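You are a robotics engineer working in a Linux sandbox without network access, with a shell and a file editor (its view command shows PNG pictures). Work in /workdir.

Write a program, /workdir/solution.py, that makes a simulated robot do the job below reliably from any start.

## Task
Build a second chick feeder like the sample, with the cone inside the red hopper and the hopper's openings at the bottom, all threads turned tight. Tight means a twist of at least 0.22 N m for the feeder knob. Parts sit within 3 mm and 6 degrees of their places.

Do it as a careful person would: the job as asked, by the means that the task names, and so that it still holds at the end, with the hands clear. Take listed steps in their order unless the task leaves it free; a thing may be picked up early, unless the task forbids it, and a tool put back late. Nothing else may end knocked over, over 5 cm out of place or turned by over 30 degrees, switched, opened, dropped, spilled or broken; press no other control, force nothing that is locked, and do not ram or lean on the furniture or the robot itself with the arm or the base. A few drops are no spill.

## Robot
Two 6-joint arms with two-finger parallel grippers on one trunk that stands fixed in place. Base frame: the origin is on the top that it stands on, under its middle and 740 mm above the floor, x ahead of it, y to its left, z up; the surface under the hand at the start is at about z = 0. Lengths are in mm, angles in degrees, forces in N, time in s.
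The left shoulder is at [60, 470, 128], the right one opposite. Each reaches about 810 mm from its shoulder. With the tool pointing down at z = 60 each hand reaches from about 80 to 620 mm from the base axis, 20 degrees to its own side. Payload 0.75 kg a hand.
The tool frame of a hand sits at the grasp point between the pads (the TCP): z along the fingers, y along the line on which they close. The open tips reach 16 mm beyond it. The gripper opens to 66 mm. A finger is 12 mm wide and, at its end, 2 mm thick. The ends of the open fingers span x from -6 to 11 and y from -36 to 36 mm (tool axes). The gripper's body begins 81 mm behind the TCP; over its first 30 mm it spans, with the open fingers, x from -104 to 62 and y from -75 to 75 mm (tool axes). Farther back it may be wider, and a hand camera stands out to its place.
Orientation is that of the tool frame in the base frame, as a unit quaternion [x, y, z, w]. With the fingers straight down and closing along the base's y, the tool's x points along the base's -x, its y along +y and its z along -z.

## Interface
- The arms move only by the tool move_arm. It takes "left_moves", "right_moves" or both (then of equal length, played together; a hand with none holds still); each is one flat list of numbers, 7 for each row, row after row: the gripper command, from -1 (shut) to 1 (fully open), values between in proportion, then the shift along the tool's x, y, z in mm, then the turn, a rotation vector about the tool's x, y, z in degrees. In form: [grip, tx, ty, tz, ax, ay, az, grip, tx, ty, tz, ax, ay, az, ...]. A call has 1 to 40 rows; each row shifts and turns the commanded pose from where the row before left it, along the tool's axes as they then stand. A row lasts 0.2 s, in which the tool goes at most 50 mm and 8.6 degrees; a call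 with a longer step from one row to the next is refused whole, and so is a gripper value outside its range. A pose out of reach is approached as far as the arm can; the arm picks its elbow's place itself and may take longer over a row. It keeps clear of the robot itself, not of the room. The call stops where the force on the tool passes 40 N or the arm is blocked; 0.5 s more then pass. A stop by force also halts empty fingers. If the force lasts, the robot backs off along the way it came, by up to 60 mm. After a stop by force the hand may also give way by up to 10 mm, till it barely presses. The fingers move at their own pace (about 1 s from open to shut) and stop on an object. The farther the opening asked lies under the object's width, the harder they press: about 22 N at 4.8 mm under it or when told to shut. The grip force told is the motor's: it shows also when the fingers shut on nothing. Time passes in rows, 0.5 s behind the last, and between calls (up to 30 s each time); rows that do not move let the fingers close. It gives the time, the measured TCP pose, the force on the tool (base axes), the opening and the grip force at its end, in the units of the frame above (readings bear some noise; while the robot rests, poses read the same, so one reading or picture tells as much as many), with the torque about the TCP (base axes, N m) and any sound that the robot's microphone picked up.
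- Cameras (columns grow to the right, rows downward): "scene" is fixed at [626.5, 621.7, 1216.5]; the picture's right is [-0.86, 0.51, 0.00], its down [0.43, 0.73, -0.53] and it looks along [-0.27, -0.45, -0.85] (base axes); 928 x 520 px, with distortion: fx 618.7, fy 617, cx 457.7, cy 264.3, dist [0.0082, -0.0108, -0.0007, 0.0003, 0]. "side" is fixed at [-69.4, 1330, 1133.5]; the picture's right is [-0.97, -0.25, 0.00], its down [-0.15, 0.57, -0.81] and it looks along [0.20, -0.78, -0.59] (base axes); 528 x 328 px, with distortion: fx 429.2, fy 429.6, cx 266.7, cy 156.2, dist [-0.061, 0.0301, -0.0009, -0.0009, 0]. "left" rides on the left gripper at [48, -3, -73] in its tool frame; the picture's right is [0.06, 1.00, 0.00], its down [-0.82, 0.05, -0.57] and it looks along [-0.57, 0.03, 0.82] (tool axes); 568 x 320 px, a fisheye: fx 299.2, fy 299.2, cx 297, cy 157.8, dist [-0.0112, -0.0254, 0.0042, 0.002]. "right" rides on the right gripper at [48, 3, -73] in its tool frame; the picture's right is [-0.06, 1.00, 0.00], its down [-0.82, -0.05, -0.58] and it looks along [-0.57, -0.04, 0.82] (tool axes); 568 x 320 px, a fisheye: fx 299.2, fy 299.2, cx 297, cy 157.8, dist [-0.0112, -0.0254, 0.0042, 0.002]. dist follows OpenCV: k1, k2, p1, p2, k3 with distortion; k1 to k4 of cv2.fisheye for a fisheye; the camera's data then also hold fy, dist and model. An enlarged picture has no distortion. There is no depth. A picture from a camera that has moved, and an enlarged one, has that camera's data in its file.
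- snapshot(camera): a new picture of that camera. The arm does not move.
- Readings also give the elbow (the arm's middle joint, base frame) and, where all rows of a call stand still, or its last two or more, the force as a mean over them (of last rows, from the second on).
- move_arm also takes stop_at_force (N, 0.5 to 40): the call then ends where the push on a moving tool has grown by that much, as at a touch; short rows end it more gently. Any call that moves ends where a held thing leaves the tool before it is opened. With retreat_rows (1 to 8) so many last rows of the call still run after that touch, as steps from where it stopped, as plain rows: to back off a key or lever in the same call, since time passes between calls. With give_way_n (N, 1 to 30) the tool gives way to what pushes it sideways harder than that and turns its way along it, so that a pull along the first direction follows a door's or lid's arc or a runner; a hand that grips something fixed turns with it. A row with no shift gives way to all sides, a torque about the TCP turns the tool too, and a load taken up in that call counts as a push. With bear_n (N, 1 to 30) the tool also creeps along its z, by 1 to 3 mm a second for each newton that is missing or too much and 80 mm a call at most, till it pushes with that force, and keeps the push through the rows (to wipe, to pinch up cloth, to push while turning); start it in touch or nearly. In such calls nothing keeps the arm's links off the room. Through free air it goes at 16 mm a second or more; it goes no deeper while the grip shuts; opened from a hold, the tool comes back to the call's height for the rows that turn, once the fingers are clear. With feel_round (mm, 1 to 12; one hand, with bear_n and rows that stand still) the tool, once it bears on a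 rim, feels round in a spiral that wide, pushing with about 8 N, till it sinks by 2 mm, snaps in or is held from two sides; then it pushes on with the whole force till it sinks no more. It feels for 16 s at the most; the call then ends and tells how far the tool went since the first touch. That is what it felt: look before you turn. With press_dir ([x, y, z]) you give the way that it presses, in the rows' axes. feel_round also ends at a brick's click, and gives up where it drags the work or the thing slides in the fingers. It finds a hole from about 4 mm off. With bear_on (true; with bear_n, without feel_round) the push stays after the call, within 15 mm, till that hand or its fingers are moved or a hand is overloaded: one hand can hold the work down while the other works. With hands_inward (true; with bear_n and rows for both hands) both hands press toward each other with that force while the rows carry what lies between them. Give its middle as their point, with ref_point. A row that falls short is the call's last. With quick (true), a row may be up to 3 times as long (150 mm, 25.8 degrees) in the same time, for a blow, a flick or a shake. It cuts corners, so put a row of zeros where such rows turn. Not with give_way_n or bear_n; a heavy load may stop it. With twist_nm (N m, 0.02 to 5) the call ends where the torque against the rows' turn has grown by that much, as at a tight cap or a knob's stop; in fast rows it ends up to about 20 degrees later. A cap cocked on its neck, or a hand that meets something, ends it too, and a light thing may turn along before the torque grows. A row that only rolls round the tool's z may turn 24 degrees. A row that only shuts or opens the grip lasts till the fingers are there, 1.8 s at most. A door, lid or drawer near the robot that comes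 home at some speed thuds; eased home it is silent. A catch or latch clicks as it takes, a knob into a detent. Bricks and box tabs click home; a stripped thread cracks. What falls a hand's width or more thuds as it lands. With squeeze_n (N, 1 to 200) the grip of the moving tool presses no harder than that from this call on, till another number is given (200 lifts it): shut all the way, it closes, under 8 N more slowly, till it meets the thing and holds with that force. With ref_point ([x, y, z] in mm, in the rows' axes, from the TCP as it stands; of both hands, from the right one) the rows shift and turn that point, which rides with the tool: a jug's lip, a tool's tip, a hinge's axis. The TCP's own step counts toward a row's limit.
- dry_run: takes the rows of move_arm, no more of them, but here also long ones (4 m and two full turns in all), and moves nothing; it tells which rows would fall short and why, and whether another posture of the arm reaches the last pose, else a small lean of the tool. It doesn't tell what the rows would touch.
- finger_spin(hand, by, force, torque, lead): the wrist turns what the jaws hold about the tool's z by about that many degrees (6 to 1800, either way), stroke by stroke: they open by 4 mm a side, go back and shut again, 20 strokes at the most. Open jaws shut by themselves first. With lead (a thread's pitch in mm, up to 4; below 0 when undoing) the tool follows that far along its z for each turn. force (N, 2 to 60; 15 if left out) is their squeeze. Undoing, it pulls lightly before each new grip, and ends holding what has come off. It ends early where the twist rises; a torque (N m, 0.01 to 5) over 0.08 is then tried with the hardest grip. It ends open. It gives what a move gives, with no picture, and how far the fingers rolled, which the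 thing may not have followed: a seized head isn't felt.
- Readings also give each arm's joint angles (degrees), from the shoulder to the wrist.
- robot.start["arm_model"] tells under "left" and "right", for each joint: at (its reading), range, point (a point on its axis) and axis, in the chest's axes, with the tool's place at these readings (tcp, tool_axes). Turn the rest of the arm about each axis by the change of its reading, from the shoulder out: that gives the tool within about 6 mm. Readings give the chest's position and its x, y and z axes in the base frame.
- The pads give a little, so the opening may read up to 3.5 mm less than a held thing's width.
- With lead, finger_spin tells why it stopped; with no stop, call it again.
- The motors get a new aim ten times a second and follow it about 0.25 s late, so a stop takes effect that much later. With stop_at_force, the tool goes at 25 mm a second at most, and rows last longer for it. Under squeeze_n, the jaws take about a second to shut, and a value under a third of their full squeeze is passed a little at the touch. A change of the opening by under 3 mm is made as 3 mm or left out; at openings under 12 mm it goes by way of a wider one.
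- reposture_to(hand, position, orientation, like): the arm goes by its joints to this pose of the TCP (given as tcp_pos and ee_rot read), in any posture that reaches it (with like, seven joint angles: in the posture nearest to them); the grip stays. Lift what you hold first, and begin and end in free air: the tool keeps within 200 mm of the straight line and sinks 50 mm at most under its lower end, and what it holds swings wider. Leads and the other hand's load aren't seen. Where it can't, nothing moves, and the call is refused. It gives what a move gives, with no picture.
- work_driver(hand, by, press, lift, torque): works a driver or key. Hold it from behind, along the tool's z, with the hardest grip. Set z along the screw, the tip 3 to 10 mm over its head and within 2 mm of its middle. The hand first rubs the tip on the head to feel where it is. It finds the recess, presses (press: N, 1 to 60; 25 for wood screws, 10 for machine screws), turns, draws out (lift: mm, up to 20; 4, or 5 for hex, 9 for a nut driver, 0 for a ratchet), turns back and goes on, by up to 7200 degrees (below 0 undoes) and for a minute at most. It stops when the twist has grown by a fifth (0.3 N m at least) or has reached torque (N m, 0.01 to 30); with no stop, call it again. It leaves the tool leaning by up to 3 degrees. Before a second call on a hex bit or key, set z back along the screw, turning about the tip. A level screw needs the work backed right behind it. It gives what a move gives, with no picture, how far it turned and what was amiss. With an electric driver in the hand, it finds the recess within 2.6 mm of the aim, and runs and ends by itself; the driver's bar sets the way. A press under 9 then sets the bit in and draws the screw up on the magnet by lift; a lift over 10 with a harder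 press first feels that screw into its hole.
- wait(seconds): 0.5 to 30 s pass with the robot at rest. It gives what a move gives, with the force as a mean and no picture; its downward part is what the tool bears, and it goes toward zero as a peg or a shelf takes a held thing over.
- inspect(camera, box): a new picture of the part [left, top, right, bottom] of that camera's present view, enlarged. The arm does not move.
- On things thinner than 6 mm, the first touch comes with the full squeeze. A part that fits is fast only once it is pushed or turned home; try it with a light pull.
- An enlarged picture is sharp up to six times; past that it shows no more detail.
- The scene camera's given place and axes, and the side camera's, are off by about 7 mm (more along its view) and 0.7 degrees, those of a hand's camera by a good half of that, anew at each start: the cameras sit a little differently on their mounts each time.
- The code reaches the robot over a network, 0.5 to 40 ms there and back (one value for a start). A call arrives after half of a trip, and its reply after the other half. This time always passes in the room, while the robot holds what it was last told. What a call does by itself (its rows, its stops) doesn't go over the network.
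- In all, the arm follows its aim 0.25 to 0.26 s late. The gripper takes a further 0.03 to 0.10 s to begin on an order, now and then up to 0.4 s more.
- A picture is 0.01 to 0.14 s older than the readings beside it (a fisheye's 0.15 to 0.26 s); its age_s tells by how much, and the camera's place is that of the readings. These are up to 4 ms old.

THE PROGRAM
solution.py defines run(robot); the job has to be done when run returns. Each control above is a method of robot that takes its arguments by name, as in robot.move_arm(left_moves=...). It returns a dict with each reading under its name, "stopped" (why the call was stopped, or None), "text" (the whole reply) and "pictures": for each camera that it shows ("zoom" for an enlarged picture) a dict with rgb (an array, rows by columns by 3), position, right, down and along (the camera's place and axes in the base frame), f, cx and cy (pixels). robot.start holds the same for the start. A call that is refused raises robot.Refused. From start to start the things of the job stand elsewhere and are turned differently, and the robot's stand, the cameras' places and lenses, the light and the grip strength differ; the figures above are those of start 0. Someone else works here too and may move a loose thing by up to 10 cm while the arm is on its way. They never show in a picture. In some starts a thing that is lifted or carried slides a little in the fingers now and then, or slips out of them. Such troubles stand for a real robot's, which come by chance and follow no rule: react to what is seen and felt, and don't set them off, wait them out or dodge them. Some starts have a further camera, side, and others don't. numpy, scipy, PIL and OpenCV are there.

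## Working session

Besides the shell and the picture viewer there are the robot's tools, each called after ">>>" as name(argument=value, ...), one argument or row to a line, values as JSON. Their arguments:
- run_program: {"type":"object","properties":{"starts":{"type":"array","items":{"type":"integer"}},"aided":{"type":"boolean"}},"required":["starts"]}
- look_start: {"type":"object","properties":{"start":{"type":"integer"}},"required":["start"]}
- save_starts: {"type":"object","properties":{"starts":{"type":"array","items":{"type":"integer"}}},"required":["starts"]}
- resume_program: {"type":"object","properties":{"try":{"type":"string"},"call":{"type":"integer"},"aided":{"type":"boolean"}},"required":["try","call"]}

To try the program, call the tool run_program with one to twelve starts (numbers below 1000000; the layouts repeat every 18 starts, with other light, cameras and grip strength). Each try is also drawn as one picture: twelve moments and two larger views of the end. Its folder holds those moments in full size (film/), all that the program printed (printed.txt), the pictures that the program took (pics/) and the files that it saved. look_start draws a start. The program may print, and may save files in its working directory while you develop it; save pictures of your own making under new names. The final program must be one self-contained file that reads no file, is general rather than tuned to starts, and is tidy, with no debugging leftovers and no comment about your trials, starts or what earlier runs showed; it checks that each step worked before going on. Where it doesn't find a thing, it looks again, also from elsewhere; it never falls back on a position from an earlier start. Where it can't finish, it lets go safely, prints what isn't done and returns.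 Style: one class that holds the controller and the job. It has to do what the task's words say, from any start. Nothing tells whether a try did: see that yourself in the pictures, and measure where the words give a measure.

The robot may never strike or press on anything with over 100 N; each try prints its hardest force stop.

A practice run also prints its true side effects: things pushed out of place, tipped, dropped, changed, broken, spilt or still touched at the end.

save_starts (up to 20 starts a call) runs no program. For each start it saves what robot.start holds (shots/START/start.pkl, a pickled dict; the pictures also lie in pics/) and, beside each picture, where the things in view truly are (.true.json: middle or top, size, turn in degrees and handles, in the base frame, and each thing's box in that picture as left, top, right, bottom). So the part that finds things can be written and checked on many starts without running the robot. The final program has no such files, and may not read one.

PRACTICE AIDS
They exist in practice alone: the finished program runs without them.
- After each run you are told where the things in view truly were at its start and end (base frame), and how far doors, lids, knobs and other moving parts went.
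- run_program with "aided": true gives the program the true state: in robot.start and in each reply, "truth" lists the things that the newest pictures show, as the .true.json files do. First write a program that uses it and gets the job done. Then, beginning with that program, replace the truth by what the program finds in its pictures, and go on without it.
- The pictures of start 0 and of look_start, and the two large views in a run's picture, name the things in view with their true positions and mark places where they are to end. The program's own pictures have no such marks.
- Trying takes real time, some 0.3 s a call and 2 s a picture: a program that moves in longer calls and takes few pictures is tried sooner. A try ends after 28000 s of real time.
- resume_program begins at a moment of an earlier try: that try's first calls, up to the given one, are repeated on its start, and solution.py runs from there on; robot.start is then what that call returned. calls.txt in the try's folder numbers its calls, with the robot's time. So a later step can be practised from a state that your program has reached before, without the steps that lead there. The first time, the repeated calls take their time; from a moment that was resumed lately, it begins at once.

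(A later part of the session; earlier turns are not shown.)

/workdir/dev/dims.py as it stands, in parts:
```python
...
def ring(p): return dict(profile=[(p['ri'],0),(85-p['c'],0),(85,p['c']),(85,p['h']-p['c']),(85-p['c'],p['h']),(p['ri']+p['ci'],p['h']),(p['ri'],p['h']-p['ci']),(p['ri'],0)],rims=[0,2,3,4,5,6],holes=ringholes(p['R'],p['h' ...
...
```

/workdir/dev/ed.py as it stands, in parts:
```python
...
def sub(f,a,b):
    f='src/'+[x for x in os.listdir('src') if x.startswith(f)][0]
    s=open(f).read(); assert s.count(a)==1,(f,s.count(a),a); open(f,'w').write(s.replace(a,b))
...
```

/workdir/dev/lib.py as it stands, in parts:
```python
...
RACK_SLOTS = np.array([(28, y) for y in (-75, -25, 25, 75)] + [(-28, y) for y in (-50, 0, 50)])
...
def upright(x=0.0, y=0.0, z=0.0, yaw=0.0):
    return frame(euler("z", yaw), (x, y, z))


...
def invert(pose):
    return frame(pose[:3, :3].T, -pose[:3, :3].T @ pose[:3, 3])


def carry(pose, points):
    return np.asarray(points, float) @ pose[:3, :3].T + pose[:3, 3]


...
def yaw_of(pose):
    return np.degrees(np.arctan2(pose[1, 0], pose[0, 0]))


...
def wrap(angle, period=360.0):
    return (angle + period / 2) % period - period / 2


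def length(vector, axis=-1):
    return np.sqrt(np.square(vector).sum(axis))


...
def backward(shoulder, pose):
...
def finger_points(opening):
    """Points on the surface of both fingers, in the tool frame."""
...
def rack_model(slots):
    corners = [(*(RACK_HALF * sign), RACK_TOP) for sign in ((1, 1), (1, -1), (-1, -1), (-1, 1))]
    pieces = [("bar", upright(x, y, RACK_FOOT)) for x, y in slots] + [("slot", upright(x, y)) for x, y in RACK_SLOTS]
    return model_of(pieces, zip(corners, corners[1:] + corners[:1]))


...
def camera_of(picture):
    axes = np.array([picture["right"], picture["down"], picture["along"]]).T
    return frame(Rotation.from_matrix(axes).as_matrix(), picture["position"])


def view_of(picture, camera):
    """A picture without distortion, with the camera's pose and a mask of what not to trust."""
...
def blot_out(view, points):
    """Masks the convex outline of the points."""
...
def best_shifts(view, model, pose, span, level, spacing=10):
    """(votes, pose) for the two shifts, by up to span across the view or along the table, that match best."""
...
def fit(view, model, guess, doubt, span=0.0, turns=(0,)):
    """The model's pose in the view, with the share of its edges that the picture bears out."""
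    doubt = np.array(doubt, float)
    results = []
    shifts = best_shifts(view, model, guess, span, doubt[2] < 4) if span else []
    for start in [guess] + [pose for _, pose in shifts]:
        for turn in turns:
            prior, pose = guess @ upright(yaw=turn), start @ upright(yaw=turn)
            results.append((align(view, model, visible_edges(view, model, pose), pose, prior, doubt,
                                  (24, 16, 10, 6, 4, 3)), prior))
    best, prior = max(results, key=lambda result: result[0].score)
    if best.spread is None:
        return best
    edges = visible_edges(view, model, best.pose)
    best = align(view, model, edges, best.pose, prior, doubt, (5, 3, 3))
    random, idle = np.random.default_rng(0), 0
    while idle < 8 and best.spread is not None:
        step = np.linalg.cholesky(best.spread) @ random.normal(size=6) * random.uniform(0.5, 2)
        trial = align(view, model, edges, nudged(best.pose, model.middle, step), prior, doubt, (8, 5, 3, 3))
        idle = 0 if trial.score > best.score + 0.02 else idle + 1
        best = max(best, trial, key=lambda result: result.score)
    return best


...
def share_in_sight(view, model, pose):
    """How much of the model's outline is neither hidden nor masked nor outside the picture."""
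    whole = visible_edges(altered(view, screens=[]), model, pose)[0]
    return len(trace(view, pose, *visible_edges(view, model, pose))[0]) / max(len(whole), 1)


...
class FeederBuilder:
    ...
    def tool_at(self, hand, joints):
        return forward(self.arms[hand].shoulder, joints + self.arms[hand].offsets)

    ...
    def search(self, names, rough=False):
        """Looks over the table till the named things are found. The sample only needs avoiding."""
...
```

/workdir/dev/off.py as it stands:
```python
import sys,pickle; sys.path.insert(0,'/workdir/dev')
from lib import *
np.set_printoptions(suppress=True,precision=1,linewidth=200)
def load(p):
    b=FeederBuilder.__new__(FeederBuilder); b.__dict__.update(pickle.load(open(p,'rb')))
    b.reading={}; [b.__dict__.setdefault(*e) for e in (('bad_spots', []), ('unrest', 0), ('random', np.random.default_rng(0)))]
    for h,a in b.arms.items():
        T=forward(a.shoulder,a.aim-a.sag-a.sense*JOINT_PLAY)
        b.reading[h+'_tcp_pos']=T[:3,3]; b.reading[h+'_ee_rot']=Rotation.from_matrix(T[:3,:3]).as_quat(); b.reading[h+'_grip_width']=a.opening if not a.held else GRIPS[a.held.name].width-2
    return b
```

View /workdir/v/m.png

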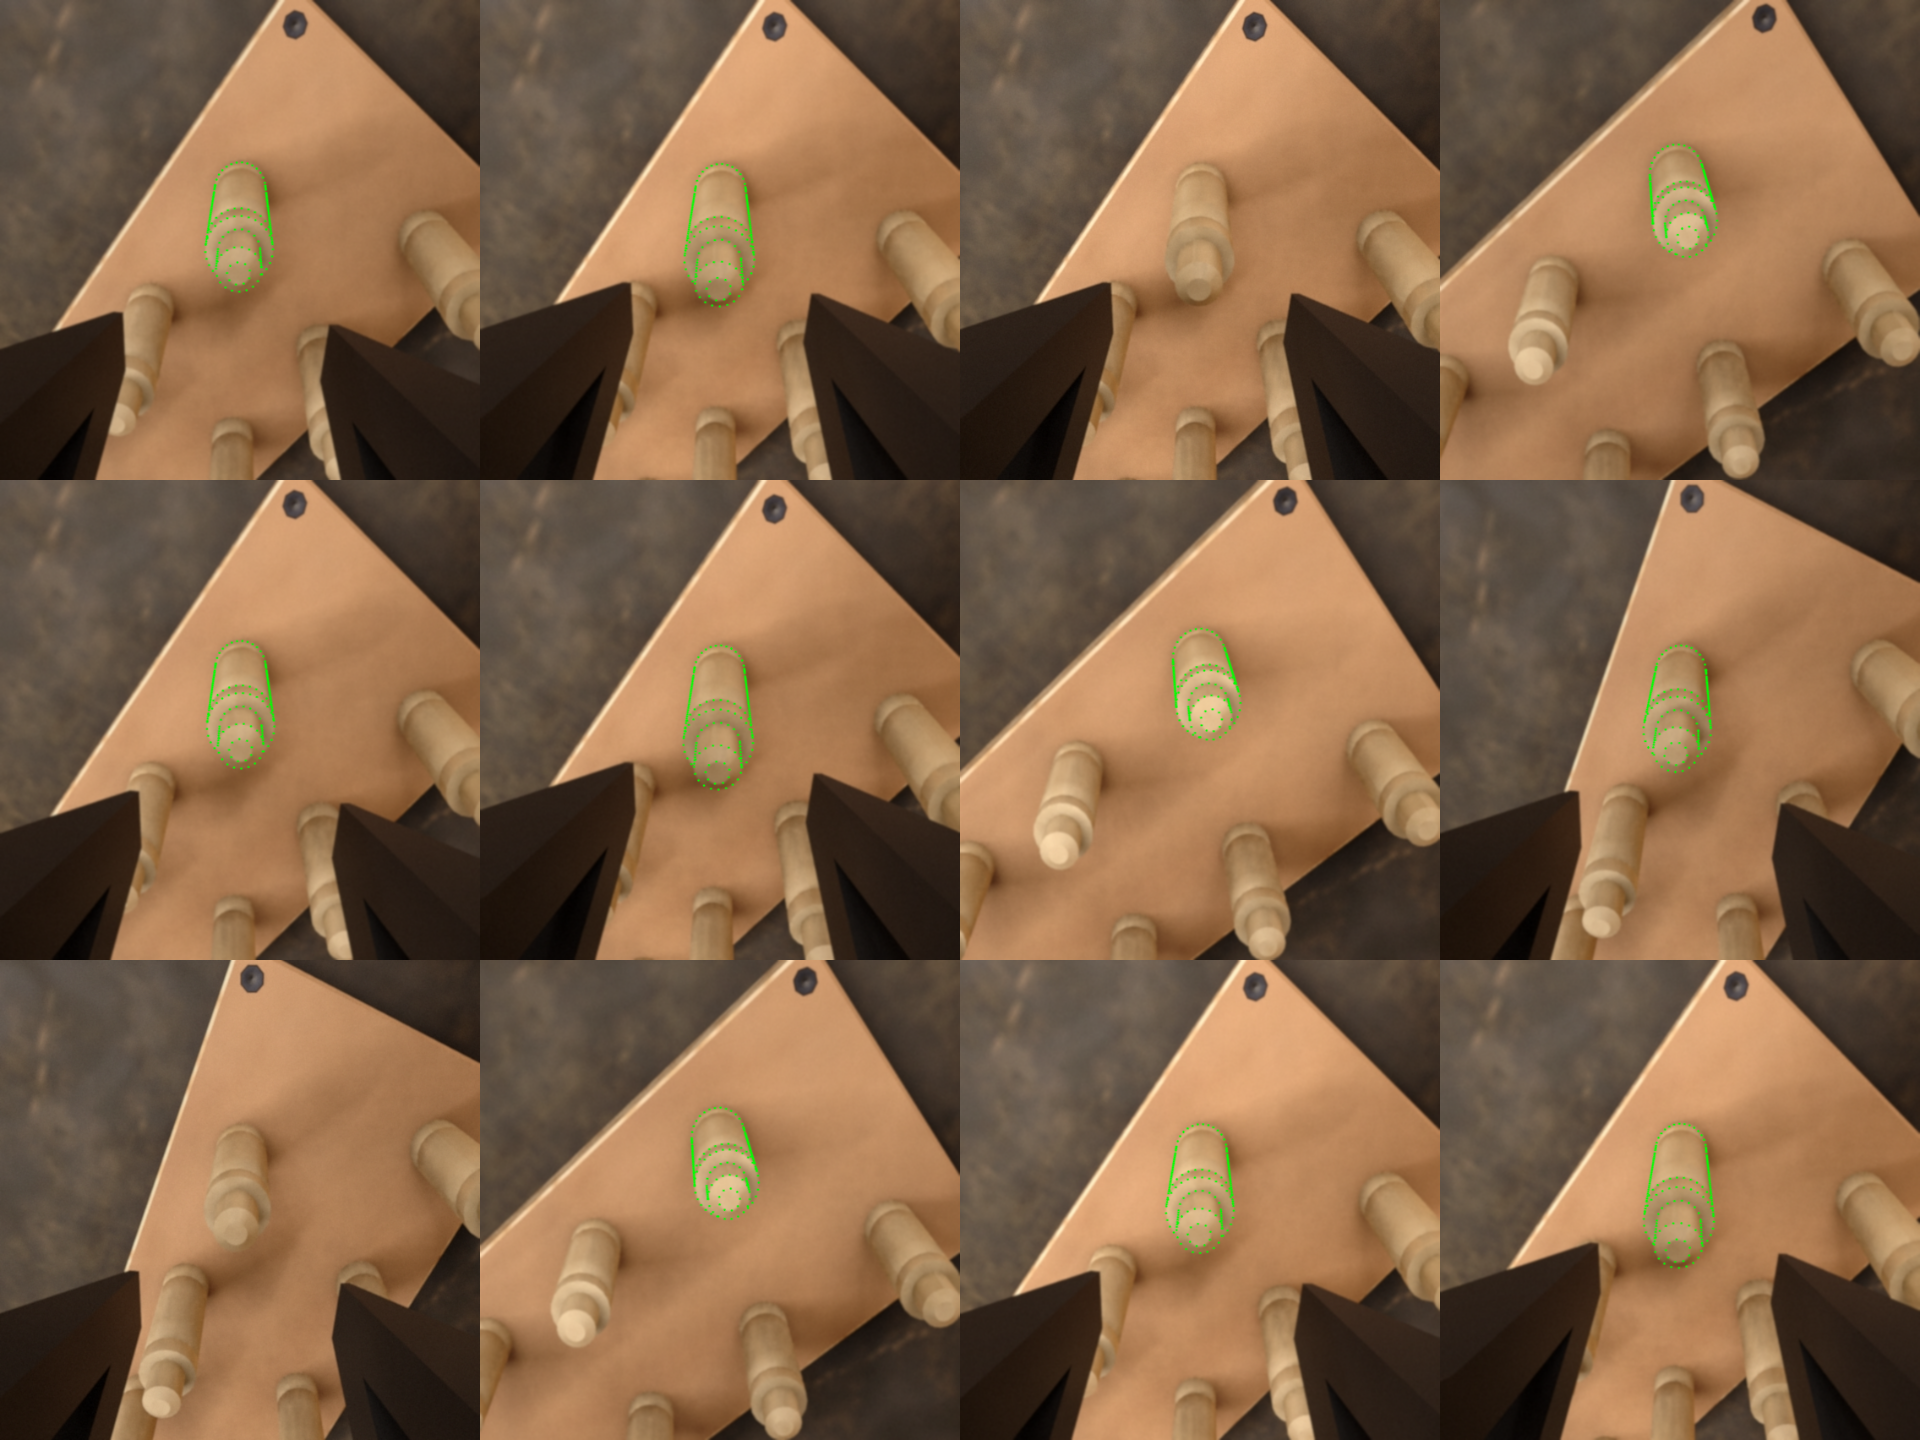

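```bash
cd /workdir; ls runs/047_start72 | head -20; ls runs/*/log.txt | wc -l; grep -n -A12 "pick bar" runs/047_start72/log.txt | head -50; df -h /workdir | tail -1; ls shots 2>/dev/null | tr '\n' ' '; nproc
```

```text
calls.txt
film
film.png
fit001.jpg
fit002.jpg
fit003.jpg
fit004.jpg
fit005.jpg
fit006.jpg
fit007.jpg
fit008.jpg
fit009.jpg
fit010.jpg
fit011.jpg
fit012.jpg
fit013.jpg
fit014.jpg
fit015.jpg
fit016.jpg
fit017.jpg
152
/dev/vda        252G   11G   72G  13% /
0 1 10 11 12 13 14 15 16 17 2 3 37 38 4 41 47 5 50 51 52 53 6 66 67 7 8 9 2
```

```bash
cd /workdir; sed -n 1,110p runs/047_start72/log.txt | cut -c1-150
```

```text
[0 t0] search ['dish']
   fit1 dish 0.87 n466 [ 433.2 -136.4   -1.3] yaw 134.4 lean 1.0 d [ 3.   4.  -1.3]
[4 t7] calibrate right 8
   fit2 dish 0.88 n418 [ 449.1 -131.5   -1.3] yaw 135.3 lean 1.6 d [16.2  4.7 -0.1]
   fit3 fingers 0.99 n161 [ 4.2 -1.8  0.1] yaw 0.1 lean 0.1 d [-0.4 -2.1  6.7]
   fit4 fingers 0.99 n177 [ 4.3 -1.8 -0.1] yaw 0.0 lean 0.2 d [-0.3 -2.1  6.4]
   fit5 dish 0.81 n432 [ 457.3 -134.7   -1.1] yaw 135.2 lean 0.8 d [-5.8 -3.7 -1.2]
   fit6 dish 0.84 n435 [ 458.3 -136.9    0.7] yaw 135.3 lean 0.3 d [-1.   0.3  0.7]
   fit7 dish 0.90 n529 [ 457.9 -134.8   -3.3] yaw 135.2 lean 0.7 d [-2.4  1.5 -3.3]
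   fit8 dish 0.90 n534 [ 462.3 -132.     0.8] yaw 135.9 lean 0.4 d [0.9 0.3 0.8]
   fit9 dish 0.88 n534 [ 461.9 -132.7   -0.3] yaw 136.1 lean 0.2 d [ 0.5  0.  -0.3]
   fit10 dish 0.91 n545 [ 461.7 -132.     0.5] yaw 136.0 lean 0.2 d [0.  0.5 0.5]
   fit11 dish 0.86 n551 [ 461.6 -132.     0.2] yaw 136.1 lean 0.1 d [ 0.3 -0.   0.2]
[26 t54] calibrate left 8
   fit12 dish 0.90 n431 [ 448.1 -126.6    1.2] yaw 134.6 lean 0.6 d [-13.2   5.4   1.2]
   fit13 fingers 1.00 n163 [ 3.6 -1.9 -3.4] yaw 0.1 lean 0.3 d [-0.9 -1.7  3.1]
   fit14 fingers 0.99 n180 [ 3.8 -2.  -3.6] yaw 0.2 lean 0.3 d [-0.8 -1.7  2.9]
   fit15 dish 0.87 n404 [ 459.8 -129.4    0.1] yaw 136.3 lean 0.4 d [-1.3  2.2  0.1]
   fit16 dish 0.89 n394 [ 459.8 -129.1    0.2] yaw 136.6 lean 0.1 d [0.4 0.9 0.2]
   fit17 dish 0.88 n550 [ 459.2 -130.2   -0.7] yaw 136.4 lean 0.1 d [-0.1 -0.3 -0.7]
   fit18 dish 0.88 n540 [ 459.7 -130.8   -0.1] yaw 136.5 lean 0.1 d [ 0.3 -0.9 -0.1]
   fit19 dish 0.86 n510 [ 458.9 -131.2    1.7] yaw 136.6 lean 0.4 d [-0.8 -1.   1.7]
   fit20 dish 0.88 n543 [ 459.8 -130.1   -0.1] yaw 136.5 lean 0.1 d [ 0.3  0.1 -0.1]
   fit21 dish 0.87 n540 [ 459.3 -130.2   -0.6] yaw 136.5 lean 0.1 d [-0.2  0.1 -0.6]
[48 t90] search ['sample', 'ring', 'rack', 'tube', 'lid', 'cone', 'knob']
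   fit22 dish+knob+lid+ring+tube 0.23 n586 [280.7 257.4  -0.2] yaw 124.2 lean 0.0 d [11.6 -2.4 -0.2]
   fit23 bar+slot 0.83 n600 [288.9 247.8  -2.2] yaw -0.1 lean 0.4 d [-3.9 -6.2 -2.2]
   fit24 lid 1.00 n186 [231.7 -61.1  -1.5] yaw 103.6 lean 0.2 d [ 1.5 -2.7 -1.5]
   fit25 cone 0.89 n183 [410.6 186.9  -2.1] yaw 154.4 lean 0.0 d [ 0.8 -0.2 -2.1]
   fit26 knob 0.89 n124 [ 363.8 -394.5   -1.6] yaw 107.7 lean 0.1 d [ 1.9 -3.8 -1.6]
   fit27 dish+knob+lid+ring+tube 0.78 n671 [624.6 138.8  -3.1] yaw 128.9 lean 0.2 d [ 8.6 -7.6 -3.1]
   fit28 tube 0.96 n225 [486.5 386.2  -2.2] yaw -178.9 lean 0.3 d [ 2.2  1.5 -2.2]
   fit29 ring 0.84 n527 [ 197.  -275.2   -1.4] yaw 142.9 lean 0.1 d [-0.3 -3.3 -1.4]
[62 t104] install cone [ 0.  0. 10.]
[62 t104] pick right dish [ 460. -130.    0.] [ -2.   0. 137.] 
   fit30 dish 0.90 n445 [ 460.4 -129.8    1. ] yaw 136.6 lean 0.0 d [0.9 0.4 1. ]
   fit31 dish 0.89 n442 [ 460.3 -130.1    0.8] yaw 136.4 lean 0.1 d [-0.1 -0.3 -0.2]
[68 t112] advance right [ 459. -131.  138.]  8 
    -> -2.1 tool [ 458.  -132.7  135. ] F [-2.8 -3.3 -1.1] w 40.0
    -> None tool [ 459.8 -129.9  141. ] F [-0.2 -0.7 -5.1] w 7.0 part [ 462.7 -127.8    6.8] yaw 136.3 lean 0.5
[80 t127] put_down right [314.  35.   0.]
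[81 t136] advance right [313.  32. 134.] 
    -> 0.9 tool [311.8  35.  135.2] F [-0.4 -0.5  3.8] w 7.0 part [314.1  37.1   0.9] yaw 159.7 lean 0.4
[87 t144] calibrate right 4
   fit32 dish 0.87 n424 [312.7  36.1   0.3] yaw 159.9 lean 0.1 d [-1.3  1.5  0.3]
   fit33 dish 0.88 n469 [312.4  36.2   0. ] yaw 159.9 lean 0.1 d [-0.3  0.   0. ]
   fit34 dish 0.89 n479 [311.6  36.8   0.2] yaw 159.9 lean 0.1 d [-1.   0.6  0.2]
   fit35 dish 0.88 n415 [312.3  36.8   0.5] yaw 159.8 lean 0.0 d [0.1 0.4 0.5]
[96 t163] calibrate left 4
   fit36 dish 0.87 n546 [311.2  35.1  -1.1] yaw 159.8 lean 0.1 d [-1.  -1.5 -1.1]
   fit37 dish 0.87 n536 [311.1  37.   -0.3] yaw 159.8 lean 0.4 d [ 0.1  0.5 -0.3]
   fit38 dish 0.89 n528 [309.9  35.3  -0.4] yaw 159.9 lean 0.2 d [-1.5 -1.4 -0.4]
   fit39 dish 0.85 n543 [307.9  37.1  -1. ] yaw 159.9 lean 0.2 d [-3.   0.6 -1. ]
[105 t187] plan cone [310.  38.  10.]
   -> left tilt 45.0 aside 0.0 short 0 merit 19.83 head -98.91
[105 t187] pick left cone [411. 187.  -2.] [-6.  0. 46.]  32 0
   fit40 cone 0.97 n185 [408.3 188.9  -0. ] yaw 154.4 lean 0.1 d [-2.4  2.   2. ]
   fit41 cone 0.98 n184 [408.2 189.    0.2] yaw 154.3 lean 0.2 d [-0.1  0.1  0.2]
[111 t199] advance left [409. 195.  47.]  8 
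    -> -0.8 tool [407.1 194.8  46.3] F [-0.8  0.5  0.8] w 40.0
    -> None tool [407.2 193.5  76.3] F [-0.5  0.7 -3. ] w 17.0 part [405.7 188.5  29.6] yaw -98.7 lean 0.3
[120 t211] mate left [ 0.  0. 10.]
   fit42 cone 0.99 n197 [29.2 -0.4 36.4] yaw -179.5 lean 134.6 d [-0.3  0.7 -0.1]
   fit43 dish 0.94 n265 [309.7  38.1   0.6] yaw 159.8 lean 0.2 d [0.1 0.5 0.6]
[125 t222] advance left [305.  41. 213.] 
    -> -1.7 tool [305.5  41.1 211.3] F [-0.5 -0.6  1.7] w 16.6 part [310.1  38.7 164.9] yaw -29.6 lean 0.3
[129 t226] advance left [305.  41. 206.] 
    -> -0.1 tool [304.8  41.1 205.9] F [0.3 0.3 0.8] w 16.6 part [309.4  38.6 159.5] yaw -29.7 lean 0.2
[132 t229] seat left [305.  41.  57.]
[132 t229] advance left [305.  41.  57.]  10
    -> 0.6 tool [306.1  38.6  58.1] F [-3.2  2.9  8.6] w 16.6 part [311.2  35.6  11.7] yaw -30.4 lean 0.6
    -> 0.6 tool [306.1  38.6  58.1] F [-3.2  2.9  8.6] w 16.6 part [311.2  35.6  11.7] yaw -30.4 lean 0.6
[155 t258] is_seated left cone [ 0.  0. 10.]
   fit44 cone 0.86 n141 [310.7  36.7  11. ] yaw 159.8 lean 0.5 d [ 1.  -1.4 -0.1]
[156 t258] install bar [-62.  30.  12.]
[156 t258] plan bar [358. -11.  13.]
   -> left tilt 34.0 aside 0.0 short 0 merit 15.69 head -55.57
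[156 t258] pick left bar [261. 298.   2.] [-5.  0. 69.]  32 0
   fit45 bar 0.87 n172 [259.5 300.3   2.9] yaw -0.1 lean 0.5 d [-1.7  2.2  0.9]
   fit46 bar 0.83 n171 [259.7 300.1   3.8] yaw -0.1 lean 0.4 d [-0.  -0.5  0.9]
[162 t270] advance left [257. 304.  73.]  8 
    -> -0.5 tool [256.9 303.5  72.9] F [-0.9  0.2  2.5] w 31.4
    -> None tool [257.3 305.  108.4] F [ 0.4 -1.  -1.8] w 14.4 part [260.7 301.2  39.7] yaw -55.1 lean 0.2
[174 t286] mate left [-62.  30.  12.]
   fit47 bar 0.90 n198 [34.4 -0.  59.3] yaw 179.5 lean 145.4 d [-0.3 -0.7 -0.1]
   fit48 cone+dish 0.91 n280 [309.3  36.4   0.2] yaw 160.0 lean 0.1 d [-0.6 -1.8 -0.4]
[179 t298] advance left [361.  -9.  98.] 
    -> 0.1 tool [360.2  -8.5  97.7] F [ 5.4 -4.7 -0.6] w 14.4 part [356.9 -12.5  29.3] yaw -132.8 lean 0.3
[184 t302] advance left [361.  -9.  91.] 
    -> 0.0 tool [360.2  -8.9  90.6] F [ 3.9 -3.2 -0.1] w 14.4 part [357.4 -13.5  22.2] yaw -132.9 lean 0.9
[190 t308] seat left [361.  -9.  81.]
[190 t308] advance left [361.  -9.  81.]  10
    -> 0.9 tool [360.5  -9.5  81.3] F [1.3 0.8 5.4] w 14.4 part [358.  -14.8  13. ] yaw -132.7 lean 1.4
    -> 0.9 tool [360.5  -9.5  81.3] F [1.3 0.8 5.4] w 14.4 part [358.  -14.8  13. ] yaw -132.7 lean 1.4
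[199 t318] is_seated left bar [-62.  30.  12.]
   fit49 bar 0.91 n167 [358.1 -14.3  12.7] yaw 160.0 lean 0.2 d [ 0.6 -1.1  0.5]
[200 t318] install bar [-15.  67.  12.]
[200 t318] plan bar [301. -32.  12.]
   -> left tilt 0.0 aside 0.0 short 0 merit 20.72 head -59.52
[200 t318] pick left bar [316. 325.   3.] [ 0.  0. 71.]  32 0
   fit50 bar 0.85 n170 [315.6 325.    3.2] yaw -0.1 lean 0.2 d [-0.3 -0.2 -0.2]
   fit51 bar 0.77 n172 [315.8 324.3   3.2] yaw -0.1 lean 0.2 d [-0.1 -0.5 -0. ]
[206 t330] advance left [316. 324.  74.]  8 
    -> 0.4 tool [315.7 324.   74.6] F [ 1.1 -0.5  1.2] w 31.4
    -> None tool [316.6 325.3 108.5] F [ 0.8 -0.3 -2.4] w 14.4 part [317.3 325.3  37.4] yaw -59.4 lean 0.3
[217 t345] mate left [-15.  67.  12.]
   fit52 bar 0.93 n172 [ 0.7 -0.2 71.1] yaw 179.7 lean 179.8 d [ 0.7 -0.4 -0.1]
   fit53 bar+cone+dish 0.81 n387 [311.3  35.5   0.3] yaw 159.7 lean 0.1 d [ 2.  -0.9  0.1]
[221 t354] advance left [303. -33. 100.] 
    -> -0.0 tool [302.7 -33.6 100.3] F [ 4.1 -7.1 -0.2] w 14.4 part [302.7 -33.2  29.3] yaw -65.0 lean 0.2
```

```bash
cd /workdir; cat > dev/r2.py <<'E'
import re,glob,numpy as np,collections
S=collections.defaultdict(lambda: collections.defaultdict(list))
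for p in sorted(glob.glob('runs/0[345]*/log.txt')):
    run=p.split('/')[1]; r=int(run[:3])
    if r<37 or r in (43,44,45,46,48,49,50,51,52,53,54): continue
    st=int(run.split('start')[1]); ctx=''
    for l in open(p):
        m=re.match(r'\[\d+ t\d+\] (\w+)',l)
        if m: ctx=m.group(1)
        m=re.match(r'\s+fit(\d+) (\S+) (\d\.\d+)',l)
        if m: S[ctx,m.group(2)][st].append(float(m.group(3)))
for k in sorted(S):
    if len(S[k])<8: continue
    f=max if k[0]=='search' else min
    v=sorted((f(x),s) for s,x in S[k].items())
    print(k,len(v),'median of',f.__name__,v[len(v)//2][0],'lowest',' '.join(f'{a}@{s}' for a,s in v[:6]))
E
python3 dev/r2.py
```

```text
('advance', 'bar') 18 median of min 0.86 lowest 0.35@9 0.45@66 0.53@51 0.62@47 0.77@62 0.83@73
('calibrate', 'dish') 48 median of min 0.78 lowest 0.26@82 0.28@64 0.35@5 0.71@13 0.72@3 0.73@9
('calibrate', 'fingers') 48 median of min 0.98 lowest 0.32@66 0.35@47 0.37@38 0.53@50 0.54@53 0.69@52
('find_fallen', 'bar') 12 median of min 0.2 lowest 0.14@2 0.14@7 0.14@50 0.15@11 0.17@52 0.19@47
('find_fallen', 'cone') 12 median of min 0.17 lowest 0.02@51 0.05@12 0.1@57 0.12@61 0.16@56 0.17@5
('find_fallen', 'knob') 10 median of min 0.29 lowest 0.21@52 0.23@12 0.26@56 0.28@55 0.28@63 0.29@57
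('find_fallen', 'ring') 10 median of min 0.72 lowest 0.27@13 0.34@76 0.39@15 0.44@78 0.5@51 0.72@0
('find_fallen', 'tube') 8 median of min 0.4 lowest 0.12@57 0.17@56 0.3@55 0.33@54 0.4@12 0.86@5
('is_seated', 'bar') 44 median of min 0.81 lowest 0.05@47 0.06@2 0.07@50 0.08@52 0.16@15 0.17@7
('is_seated', 'cone') 44 median of min 0.86 lowest 0.06@0 0.8@15 0.81@5 0.82@82 0.82@83 0.83@12
('is_seated', 'knob') 33 median of min 0.92 lowest 0.4@53 0.87@5 0.87@61 0.88@75 0.89@78 0.89@80
('is_seated', 'lid') 36 median of min 0.97 lowest 0.28@50 0.31@0 0.92@47 0.92@77 0.94@73 0.94@83
('is_seated', 'ring') 38 median of min 0.85 lowest 0.2@0 0.76@38 0.78@73 0.81@61 0.82@64 0.82@67
('is_seated', 'tube') 36 median of min 0.93 lowest 0.83@53 0.86@66 0.86@83 0.87@50 0.87@61 0.88@69
('look_at_rack', 'bar') 9 median of min 0.06 lowest 0.03@7 0.04@2 0.04@3 0.04@53 0.06@9 0.06@11
('look_at_seat', 'bar+cone+dish') 11 median of min 0.75 lowest 0.31@11 0.35@3 0.36@7 0.39@6 0.55@8 0.75@50
('mate', 'bar') 44 median of min 0.81 lowest 0.4@9 0.67@47 0.7@6 0.72@65 0.74@53 0.75@60
('mate', 'bar+cone+dish') 44 median of min 0.75 lowest 0.67@50 0.7@2 0.71@66 0.71@73 0.72@0 0.72@53
('mate', 'bar+cone+dish+lid+ring+tube') 33 median of min 0.72 lowest 0.56@83 0.62@0 0.65@61 0.66@60 0.67@62 0.68@53
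('mate', 'bar+cone+dish+ring') 37 median of min 0.79 lowest 0.71@0 0.72@77 0.73@15 0.73@53 0.73@66 0.74@60
('mate', 'bar+cone+dish+ring+tube') 35 median of min 0.73 lowest 0.63@67 0.64@38 0.65@61 0.66@0 0.66@70 0.67@65
('mate', 'cone') 44 median of min 0.98 lowest 0.91@83 0.92@11 0.94@53 0.94@79 0.95@9 0.95@65
('mate', 'cone+dish') 43 median of min 0.84 lowest 0.76@9 0.76@53 0.76@61 0.76@77 0.77@60 0.77@78
('mate', 'dish') 44 median of min 0.92 lowest 0.86@61 0.87@80 0.88@7 0.88@15 0.88@53 0.88@70
('mate', 'knob') 33 median of min 0.93 lowest 0.82@5 0.86@53 0.87@61 0.87@64 0.87@83 0.9@65
('mate', 'lid') 35 median of min 0.98 lowest 0.9@38 0.91@81 0.94@5 0.94@67 0.94@77 0.96@12
('mate', 'ring') 41 median of min 0.9 lowest 0.78@38 0.79@67 0.8@0 0.81@74 0.82@59 0.83@82
('mate', 'tube') 37 median of min 0.94 lowest 0.52@71 0.59@78 0.88@51 0.88@65 0.89@15 0.89@50
('pick', 'bar') 44 median of min 0.69 lowest 0.09@7 0.13@11 0.16@2 0.55@60 0.57@53 0.57@70
('pick', 'cone') 48 median of min 0.96 lowest 0.18@51 0.2@57 0.91@55 0.91@61 0.91@64 0.92@82
('pick', 'dish') 21 median of min 0.87 lowest 0.79@9 0.83@75 0.84@3 0.84@6 0.84@61 0.85@13
('pick', 'knob') 38 median of min 0.91 lowest 0.02@63 0.07@64 0.15@55 0.77@54 0.81@56 0.84@57
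('pick', 'lid') 40 median of min 0.99 lowest 0.04@56 0.8@54 0.83@55 0.83@57 0.93@15 0.94@0
('pick', 'ring') 43 median of min 0.86 lowest 0.45@8 0.78@66 0.8@12 0.8@61 0.8@68 0.81@6
('pick', 'tube') 41 median of min 0.92 lowest 0.68@54 0.86@50 0.86@57 0.86@61 0.86@67 0.87@55
('put_down', 'cone') 8 median of min 0.98 lowest 0.93@56 0.97@54 0.97@61 0.98@8 0.98@51 0.98@55
('put_down', 'knob') 30 median of min 0.95 lowest 0.75@57 0.85@54 0.85@56 0.86@55 0.87@66 0.88@65
('regrip', 'knob') 33 median of min 0.92 lowest 0.7@0 0.74@79 0.83@64 0.88@63 0.89@62 0.89@81
('search', 'bar+slot') 48 median of max 0.82 lowest 0.76@15 0.77@9 0.77@80 0.78@53 0.79@0 0.79@50
('search', 'cone') 48 median of max 0.89 lowest 0.77@69 0.8@15 0.8@73 0.82@55 0.84@6 0.84@51
('search', 'dish') 48 median of max 0.86 lowest 0.77@53 0.77@75 0.82@61 0.83@9 0.83@12 0.83@63
('search', 'dish+knob+lid+ring+tube') 48 median of max 0.78 lowest 0.68@66 0.7@64 0.71@53 0.72@9 0.72@47 0.72@51
('search', 'knob') 48 median of max 0.91 lowest 0.85@65 0.86@2 0.86@9 0.86@64 0.86@80 0.87@8
('search', 'lid') 48 median of max 0.99 lowest 0.98@6 0.98@9 0.98@12 0.98@13 0.98@60 0.98@67
('search', 'ring') 48 median of max 0.83 lowest 0.74@13 0.75@66 0.77@61 0.78@9 0.78@67 0.78@70
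('search', 'tube') 48 median of max 0.95 lowest 0.77@2 0.77@5 0.77@38 0.79@59 0.84@71 0.85@7
('watch', 'bar') 20 median of min 0.93 lowest 0.28@9 0.77@82 0.82@77 0.84@53 0.85@2 0.85@3
('watch', 'bar+cone+dish') 42 median of min 0.79 lowest 0.73@2 0.73@11 0.73@50 0.73@52 0.73@70 0.74@7
('watch', 'ring') 41 median of min 0.81 lowest 0.0@0 0.67@60 0.73@58 0.74@69 0.75@66 0.75@70
```

```bash
cd /workdir; cat > dev/r3.py <<'E'
import glob,json,cv2,numpy as np,sys
from PIL import Image
def stats(p):
    a=np.array(Image.open(p).convert('RGB')).astype(np.float32)/255; g=a.mean(2)
    def grad(s):
        b=cv2.GaussianBlur(g,(0,0),s); return np.hypot(cv2.Sobel(b,cv2.CV_32F,1,0),cv2.Sobel(b,cv2.CV_32F,0,1))/8
    g1,g2=grad(0.8),grad(2.5)
    m=g1>np.percentile(g1,99.7); r=np.median(g1[m]/g2[m])
    s2=(2.5**2-r*r*0.8**2)/(r*r-1)
    hp=g-cv2.GaussianBlur(g,(0,0),1.5); flat=g2<np.percentile(g2,50)
    return np.sqrt(max(s2,0)),1.48*np.median(np.abs(hp[flat]))*255,np.percentile(g,90)
if __name__=='__main__':
    rows=[];seen=set()
    for d in sorted(glob.glob('runs/0[345]*'),reverse=True):
        st=int(d.split('start')[1])
        if st in seen: continue
        z=sorted(glob.glob(d+'/pics/0[0-6]*_zoom.png'))
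        if len(z)<20: continue
        seen.add(st)
        for k,ids in enumerate(((1,4,5),(14,15,16))):
            rows.append((*np.median([stats(z[i]) for i in ids],0),st,k))
    rows=np.array(rows); np.set_printoptions(suppress=True,precision=2,linewidth=200)
    print(len(rows)); print(np.percentile(rows[:,:3],[0,5,25,50,75,95,100],axis=0))
    for c,n in enumerate(('blur','grain','bright')):
        o=np.argsort(rows[:,c]); print(n); print(rows[o[:3]]); print(rows[o[-6:]])
    print(rows[np.isin(rows[:,3],(119,53,60,70,9,15,66))])
E
python3 dev/r3.py
```

```text
116
[[0.   0.78 0.44]
 [0.   0.84 0.46]
 [0.57 1.03 0.51]
 [0.69 1.41 0.55]
 [0.85 1.77 0.59]
 [0.98 2.25 0.65]
 [1.15 2.33 0.72]]
blur
[[  0.     1.55   0.58 126.     1.  ]
 [  0.     0.94   0.63 117.     0.  ]
 [  0.     1.68   0.57 115.     0.  ]]
[[  1.01   1.09   0.58 105.     0.  ]
 [  1.03   1.79   0.5  107.     1.  ]
 [  1.04   0.89   0.62 104.     1.  ]
 [  1.04   1.13   0.65 125.     1.  ]
 [  1.12   1.98   0.51   9.     0.  ]
 [  1.15   1.1    0.52 119.     0.  ]]
grain
[[ 0.9   0.78  0.61  6.    1.  ]
 [ 0.82  0.79  0.51 75.    0.  ]
 [ 0.73  0.82  0.56  2.    0.  ]]
[[  0.93   2.25   0.55  73.     1.  ]
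 [  0.71   2.28   0.54 106.     1.  ]
 [  0.49   2.28   0.56 109.     1.  ]
 [  0.72   2.29   0.51  78.     0.  ]
 [  0.69   2.29   0.61 120.     0.  ]
 [  0.63   2.33   0.55  77.     1.  ]]
bright
[[  0.94   2.09   0.44 112.     1.  ]
 [  0.69   1.42   0.45  14.     1.  ]
 [  0.59   0.93   0.45 110.     1.  ]]
[[  0.91   2.21   0.65  83.     1.  ]
 [  1.04   1.13   0.65 125.     1.  ]
 [  0.54   2.02   0.65   9.     1.  ]
 [  0.86   0.92   0.66  12.     1.  ]
 [  0.89   1.97   0.66 102.     1.  ]
 [  0.79   1.52   0.72 121.     1.  ]]
[[  1.15   1.1    0.52 119.     0.  ]
 [  0.81   1.59   0.5  119.     1.  ]
 [  0.92   1.65   0.58  15.     0.  ]
 [  0.66   1.03   0.56  15.     1.  ]
 [  1.12   1.98   0.51   9.     0.  ]
 [  0.54   2.02   0.65   9.     1.  ]]
```

```bash
cd /workdir; python3 - <<'E'
import re,glob,numpy as np,collections
seen=set(); good=[];bad=[]
for p in sorted(glob.glob('runs/0[2345]*/log.txt')):
    run=p.split('/')[1]; st=int(run.split('start')[1]); t=open(p).read()
    fin=re.search(r'^rack \[\s*(\S+)\s+(\S+)\s+(\S+)\s*\] yaw (\S+)',t,re.M)
    if not fin: continue
    fx,fy,_,fyaw=map(float,fin.groups())
    for m in re.finditer(r'fit(\d+) bar\+slot (\S+) n(\d+) \[\s*(\S+)\s+(\S+)\s+(\S+?)\s*\] yaw (\S+)',t):
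        i,s,n,x,y,z,yaw=map(float,m.groups())
        k=(st,s,n)
        if k in seen: continue
        seen.add(k); d=np.hypot(x-fx,y-fy); a=abs((yaw-fyaw+180)%360-180)
        (good if d<12 and a<5 else bad).append((s,int(n),run[:3]+':'+str(st),int(i),round(x-fx),round(y-fy),round(a)))
print(len(good),sorted(good)[:14]); print(len(bad),sorted(bad)[::-1][:14])
print(sorted(g[1] for g in good)[:20])
v=[]
for p in sorted(glob.glob('runs/0[2345]*/log.txt')):
    ctx=''
    for l in open(p):
        m=re.match(r'\[\d+ t\d+\] (\w+)',l)
        if m: ctx=m.group(1)
        m=re.match(r'\s+fit(\d+) (\S+) (\d\.\d+)',l)
        if m and ctx=='look_at_rack': v.append((float(m.group(3)),p[5:8]+':'+p.split('start')[1][:-8],int(m.group(1))))
print(len(v),sorted(v)[::-1][:24])
E
```

```text
110 [(0.71, 439, '040:70', 30, -1, 2, 0), (0.71, 526, '041:9', 30, -3, 1, 0), (0.74, 528, '048:9', 29, 0, 0, 0), (0.74, 611, '047:75', 24, -1, 1, 0), (0.75, 605, '037:66', 38, 0, 3, 0), (0.75, 606, '040:70', 24, -2, 1, 0), (0.76, 473, '037:66', 44, -1, 5, 0), (0.76, 585, '048:9', 23, 1, 0, 0), (0.76, 585, '050:15', 23, -2, 1, 0), (0.76, 586, '046:9', 23, -1, 0, 0), (0.76, 587, '041:15', 23, -2, 1, 0), (0.76, 587, '041:9', 23, -2, 1, 0), (0.77, 499, '041:9', 33, -2, 0, 0), (0.77, 585, '049:9', 23, -2, 0, 0)]
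9 [(0.73, 447, '037:66', 50, -2, -20, 180), (0.65, 388, '040:70', 33, -2, -24, 180), (0.63, 516, '048:9', 32, 0, 24, 180), (0.31, 431, '037:66', 49, 0, -5, 12), (0.21, 517, '041:9', 24, 328, -338, 176), (0.2, 537, '050:15', 25, 323, -309, 138), (0.2, 516, '048:9', 24, 330, -358, 176), (0.17, 528, '047:75', 25, 320, -356, 168), (0.17, 516, '050:15', 24, 316, -404, 152)]
[339, 439, 443, 451, 473, 486, 499, 526, 528, 536, 536, 538, 538, 541, 552, 552, 553, 553, 553, 553]
81 [(0.73, '049:9', 93), (0.31, '041:2', 109), (0.3, '041:3', 78), (0.23, '041:9', 62), (0.21, '037:50', 48), (0.11, '041:2', 105), (0.1, '041:9', 61), (0.1, '041:7', 114), (0.1, '041:6', 51), (0.1, '041:13', 52), (0.1, '041:11', 112), (0.09, '050:5', 83), (0.09, '041:7', 220), (0.09, '041:7', 218), (0.09, '041:7', 181), (0.09, '041:7', 178), (0.09, '041:7', 146), (0.09, '041:7', 111), (0.09, '041:7', 110), (0.09, '041:6', 52), (0.09, '041:3', 80), (0.09, '041:3', 77), (0.09, '041:11', 106), (0.09, '030:48', 86)]
```

```bash
cd /workdir; cat dev/ed.py; cp dev/lib.py dev/lib_old.py; cat > dev/e26.py <<'E'
from ed import *
sub('b','''    shifts = best_shifts(view, model, guess, span, doubt[2] < 4) if span else []
    for start in [guess] + [pose for _, pose in shifts]:
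        for turn in turns:
            prior, pose = guess @ upright(yaw=turn), start @ upright(yaw=turn)
''','''    for prior in [guess @ upright(yaw=turn) for turn in turns]:
        shifts = best_shifts(view, model, prior, span, doubt[2] < 4) if span else []
        for pose in [prior] + [pose for _, pose in shifts]:
''')
E
cd dev && python3 e26.py && cd .. && cat src/*.py > dev/lib.py
cat > dev/r4.py <<'E'
import sys,json,glob,re,pickle; sys.path.insert(0,'/workdir/dev')
from off import *
import lib_old
from PIL import Image
def pic(p):
    d=json.load(open(p[:-4]+'.json')); d['rgb']=np.array(Image.open(p).convert('RGB')); return d
M=rack_model(RACK_SLOTS.tolist()); rng=np.random.default_rng(1)
for run in sys.argv[1:]:
    d=glob.glob(f'runs/{run[:3]}_start{run[4:]}')[0]
    st=sorted(glob.glob(d+'/state_*.pkl'),key=lambda s:int(re.findall(r'state_(\d+)',s)[0]))[0]
    b=load(st); rack=b.things['rack']; hand=None
    last=int(re.findall(r'state_(\d+)',st)[0])+25
    for p in sorted(glob.glob(d+'/pics/???_*.png')):
        n=int(p.split('/')[-1][:3])
        if n>last: break
        if p.endswith(('left.png','right.png')) and n>50: hand=p.split('_')[-1][:-4]
        if not (hand and p.endswith('zoom.png')): continue
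        P=pic(p); arm=b.arms[hand]
        tool=b.tool_at(hand,backward(arm.shoulder,camera_of(P)@invert(arm.given_mount)))
        v=view_of(P,tool@arm.mount)
        fingers=finger_points(66)
        for side in (fingers[fingers[:,1]>0],fingers[fingers[:,1]<0]):
            blot_out(v,carry(tool,side[side[:,2]>-30])); blot_out(v,carry(tool,side[side[:,2]<-25]))
        share=share_in_sight(v,M,rack)
        if share<0.55: continue
        out={'old':[],'new':[]}
        for k in range(6):
            g=rack@upright(rng.uniform(-10,10),rng.uniform(-32,32),0,rng.uniform(-5,5)+180*(k%3>0))
            for nm,F in (('old',lib_old.fit),('new',fit)):
                f=F(v,M,g,(25,25,2,0.6,0.6,8),25,(0,180))
                ok=length(f.pose[:2,3]-rack[:2,3])<12 and abs(wrap(yaw_of(f.pose)-yaw_of(rack)))<5
                out[nm].append(f'{f.score:.2f}'+(' ' if ok else '!'))
        print(run,n,hand,f'share {share:.2f}','old',*out['old'],'new',*out['new'],flush=True)
E
(python3 dev/r4.py 037:66 040:70 047:72 047:73 047:74 047:76 047:77 047:78 > /tmp/a.txt 2>&1 & python3 dev/r4.py 048:9 041:15 047:75 047:80 047:81 047:82 047:83 047:79 > /tmp/b.txt 2>&1; wait); cat /tmp/a.txt /tmp/b.txt
```

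```text
import os; os.chdir('/workdir')
def sub(f,a,b):
    f='src/'+[x for x in os.listdir('src') if x.startswith(f)][0]
    s=open(f).read(); assert s.count(a)==1,(f,s.count(a),a); open(f,'w').write(s.replace(a,b))
def cut(f,start,end,new):
    f='src/'+[x for x in os.listdir('src') if x.startswith(f)][0]
    s=open(f).read(); assert s.count(start)==1,(s.count(start),start); a=s.index(start); b=s.index(end,a+1) if end else len(s); open(f,'w').write(s[:a]+new+s[b:])
047:72 63 left share 1.00 old 0.82  0.70! 0.82  0.81  0.65! 0.82  new 0.82  0.82  0.82  0.81  0.82  0.82 
047:72 64 left share 1.00 old 0.83  0.83  0.67! 0.83  0.71! 0.67! new 0.83  0.83  0.83  0.83  0.83  0.83 
047:73 64 left share 1.00 old 0.85  0.70! 0.71! 0.84  0.69! 0.71! new 0.85  0.84  0.84  0.84  0.84  0.84 
047:74 65 left share 1.00 old 0.67! 0.82  0.82  0.82  0.66! 0.82  new 0.67! 0.82  0.82  0.82  0.82  0.82 
047:74 66 left share 1.00 old 0.84  0.68! 0.84  0.84  0.70! 0.70! new 0.84  0.84  0.84  0.84  0.70! 0.84 
047:76 65 left share 1.00 old 0.81  0.81  0.81  0.81  0.67! 0.81  new 0.81  0.81  0.81  0.81  0.81  0.81 
047:76 67 left share 1.00 old 0.82  0.70! 0.69! 0.82  0.66! 0.82  new 0.82  0.82  0.82  0.82  0.82  0.82 
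047:77 64 left share 1.00 old 0.86  0.74! 0.70! 0.86  0.86  0.75! new 0.86  0.86  0.86  0.86  0.86  0.86 
047:77 66 left share 1.00 old 0.85  0.85  0.70! 0.85  0.70! 0.70! new 0.85  0.85  0.85  0.85  0.85  0.85 
047:78 65 left share 1.00 old 0.82  0.82  0.66! 0.82  0.82  0.66! new 0.82  0.82  0.66! 0.82  0.82  0.82 
048:9 65 left share 1.00 old 0.75  0.75  0.75  0.75  0.75  0.75  new 0.75  0.75  0.75  0.75  0.75  0.75 
048:9 66 left share 1.00 old 0.76  0.76  0.60! 0.76  0.76  0.60! new 0.76  0.76  0.76  0.76  0.76  0.76 
048:9 75 left share 0.87 old 0.74  0.62! 0.61! 0.74  0.62! 0.61! new 0.74  0.74  0.73  0.74  0.73  0.73 
048:9 81 left share 1.00 old 0.78  0.78  0.69! 0.78  0.63! 0.69! new 0.78  0.78  0.68! 0.78  0.78  0.78 
048:9 85 left share 1.00 old 0.82  0.64! 0.82  0.82  0.71! 0.71! new 0.82  0.82  0.82  0.82  0.81  0.81 
041:15 65 left share 1.00 old 0.76  0.76  0.60! 0.75  0.60! 0.75  new 0.76  0.76  0.76  0.75  0.76  0.75 
041:15 66 left share 1.00 old 0.76  0.62! 0.62! 0.76  0.61! 0.76  new 0.76  0.76  0.76  0.76  0.76  0.76 
047:75 64 left share 1.00 old 0.74  0.62! 0.60! 0.73  0.74  0.62! new 0.74  0.74  0.73  0.73  0.74  0.74 
047:75 66 left share 1.00 old 0.75  0.75  0.61! 0.74  0.74  0.75  new 0.75  0.74  0.74  0.74  0.74  0.74 
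047:75 77 left share 0.63 old 0.80  0.74! 0.62! 0.80  0.80  0.61! new 0.80  0.79  0.80  0.80  0.80  0.80 
047:80 64 left share 1.00 old 0.75  0.75  0.63! 0.74  0.61! 0.75  new 0.75  0.75  0.75  0.74  0.75  0.75 
047:80 66 left share 1.00 old 0.77  0.76  0.77  0.77  0.62! 0.77  new 0.77  0.77  0.77  0.77  0.77  0.77 
047:81 64 left share 0.99 old 0.84  0.71! 0.84  0.83  0.71! 0.84  new 0.84  0.84  0.84  0.83  0.84  0.84 
047:81 66 left share 1.00 old 0.82  0.69! 0.71! 0.83  0.71! 0.82  new 0.82  0.82  0.83  0.83  0.82  0.82 
047:82 74 left share 1.00 old 0.80  0.69! 0.80  0.80  0.69! 0.80  new 0.80  0.80  0.80  0.80  0.80  0.80 
047:82 75 left share 1.00 old 0.81  0.80  0.64! 0.81  0.64! 0.64! new 0.81  0.80  0.81  0.81  0.81  0.81 
047:83 64 left share 1.00 old 0.77  0.66! 0.77  0.77  0.77  0.77  new 0.77  0.77  0.77  0.77  0.77  0.77 
047:83 65 left share 1.00 old 0.79  0.68! 0.79  0.79  0.67! 0.64! new 0.79  0.79  0.79  0.79  0.79  0.64!
047:79 64 left share 1.00 old 0.84  0.72! 0.84  0.84  0.72! 0.84  new 0.84  0.84  0.84  0.84  0.72! 0.84 
047:79 66 left share 1.00 old 0.83  0.83  0.69! 0.83  0.84  0.83  new 0.83  0.83  0.83  0.83  0.83  0.83 
```

```bash
cd /workdir; echo "old/new flips before:"; cat /tmp/a.txt /tmp/b.txt | sed 's/new.*//' | grep -o '!' | wc -l; cat /tmp/a.txt /tmp/b.txt | sed 's/.*new//' | grep -o '!' | wc -l
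sed -i 's/f=F(v,M,g,(25,25,2,0.6,0.6,8),25,(0,180))/f=F(v,M,g,(25,25,2,0.6,0.6,8),40,(0,180))/; s/for nm,F in ((.old.,lib_old.fit),(.new.,fit))/for nm,F in (("new",fit),)/' dev/r4.py
(python3 dev/r4.py 047:72 047:73 047:74 047:76 047:77 047:78 > /tmp/a.txt 2>&1 & python3 dev/r4.py 048:9 041:15 047:75 047:80 047:81 047:82 047:83 047:79 > /tmp/b.txt 2>&1; wait); echo "span 40: rows, flips"; cat /tmp/a.txt /tmp/b.txt | wc -l;  cat /tmp/a.txt /tmp/b.txt | grep -o '!' | wc -l
python3 - <<'E'
import re,glob,collections
V=collections.defaultdict(set)
for p in sorted(glob.glob('runs/0[345]*/log.txt')):
    if int(p[5:8])<37: continue
    ctx=''
    for l in open(p):
        m=re.match(r'\[\d+ t\d+\] (\w+)',l)
        if m: ctx=m.group(1)
        m=re.match(r'\s+fit(\d+) (\S+) (\d\.\d+)',l)
        if m:
            n=m.group(2); n='dish+ring..' if 'dish' in n and 'ring' in n and 'bar' in n else 'dish' if 'dish' in n and 'ring' not in n else n
            V[ctx,n].add((float(m.group(3)),p[6:8]+':'+p.split('start')[1][:-8]+'#'+m.group(1)))
for k,lo,hi in ((('is_seated','bar'),.3,.74),(('pick','bar'),.1,.6),(('mate','dish+ring..'),0,.63),(('mate','dish'),0,.69),(('calibrate','dish'),0,.73),(('is_seated','ring'),0,.79),(('watch','ring'),0,.73)):
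    print(k,len(V[k]),' '.join(f'{s}@{w}' for s,w in sorted(V[k]) if lo<=s<=hi))
E
```

```text
old/new flips before:
70
6
span 40: rows, flips
30
3
('is_seated', 'bar') 631 0.47@41:15#67 0.48@41:15#68 0.65@37:66#107 0.71@47:75#72 0.74@47:82#101 0.74@49:7#113
('pick', 'bar') 1104 0.13@41:11#105 0.16@41:2#104 0.2@41:7#144 0.54@49:9#92 0.55@40:60#34 0.55@46:9#66 0.57@37:53#54 0.57@40:70#41 0.59@46:9#79 0.59@49:9#86 0.6@40:65#38 0.6@49:9#87 0.6@49:9#97
('mate', 'dish+ring..') 196 0.37@46:9#154 0.56@47:83#95 0.59@47:83#98 0.61@49:9#174 0.62@41:0#147 0.62@46:13#259 0.62@50:2#183 0.63@37:67#111 0.63@46:13#267 0.63@46:7#167
('mate', 'dish') 598 0.67@37:50#121 0.69@46:2#101
('calibrate', 'dish') 1732 0.26@47:82#2 0.28@40:64#2 0.35@41:5#5 0.68@46:13#35 0.69@48:13#8 0.71@41:13#8 0.71@49:13#35 0.71@49:9#36 0.72@41:13#35 0.72@41:3#6 0.72@46:13#8 0.72@49:13#8 0.73@37:66#61 0.73@40:64#41 0.73@40:70#20 0.73@41:9#38 0.73@41:9#7 0.73@49:9#6 0.73@50:3#6
('is_seated', 'ring') 113 0.16@50:16#94 0.18@46:16#172 0.19@50:16#95 0.2@41:0#101 0.2@50:16#97 0.22@41:0#98 0.22@43:8#5 0.22@46:16#175 0.22@49:9#127 0.23@43:8#2 0.24@41:0#102 0.24@43:8#3 0.24@46:16#173 0.24@49:7#127 0.27@41:0#99 0.27@43:8#6 0.29@46:16#176 0.29@50:16#98 0.6@46:16#187 0.75@46:2#124 0.75@49:9#128 0.76@37:38#85 0.76@49:7#128 0.77@46:17#111 0.77@50:11#119 0.78@47:73#83 0.78@50:3#104 0.79@46:11#132 0.79@46:7#129 0.79@49:11#87
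('watch', 'ring') 139 0.0@41:0#112 0.67@40:60#75 0.73@40:58#80
```

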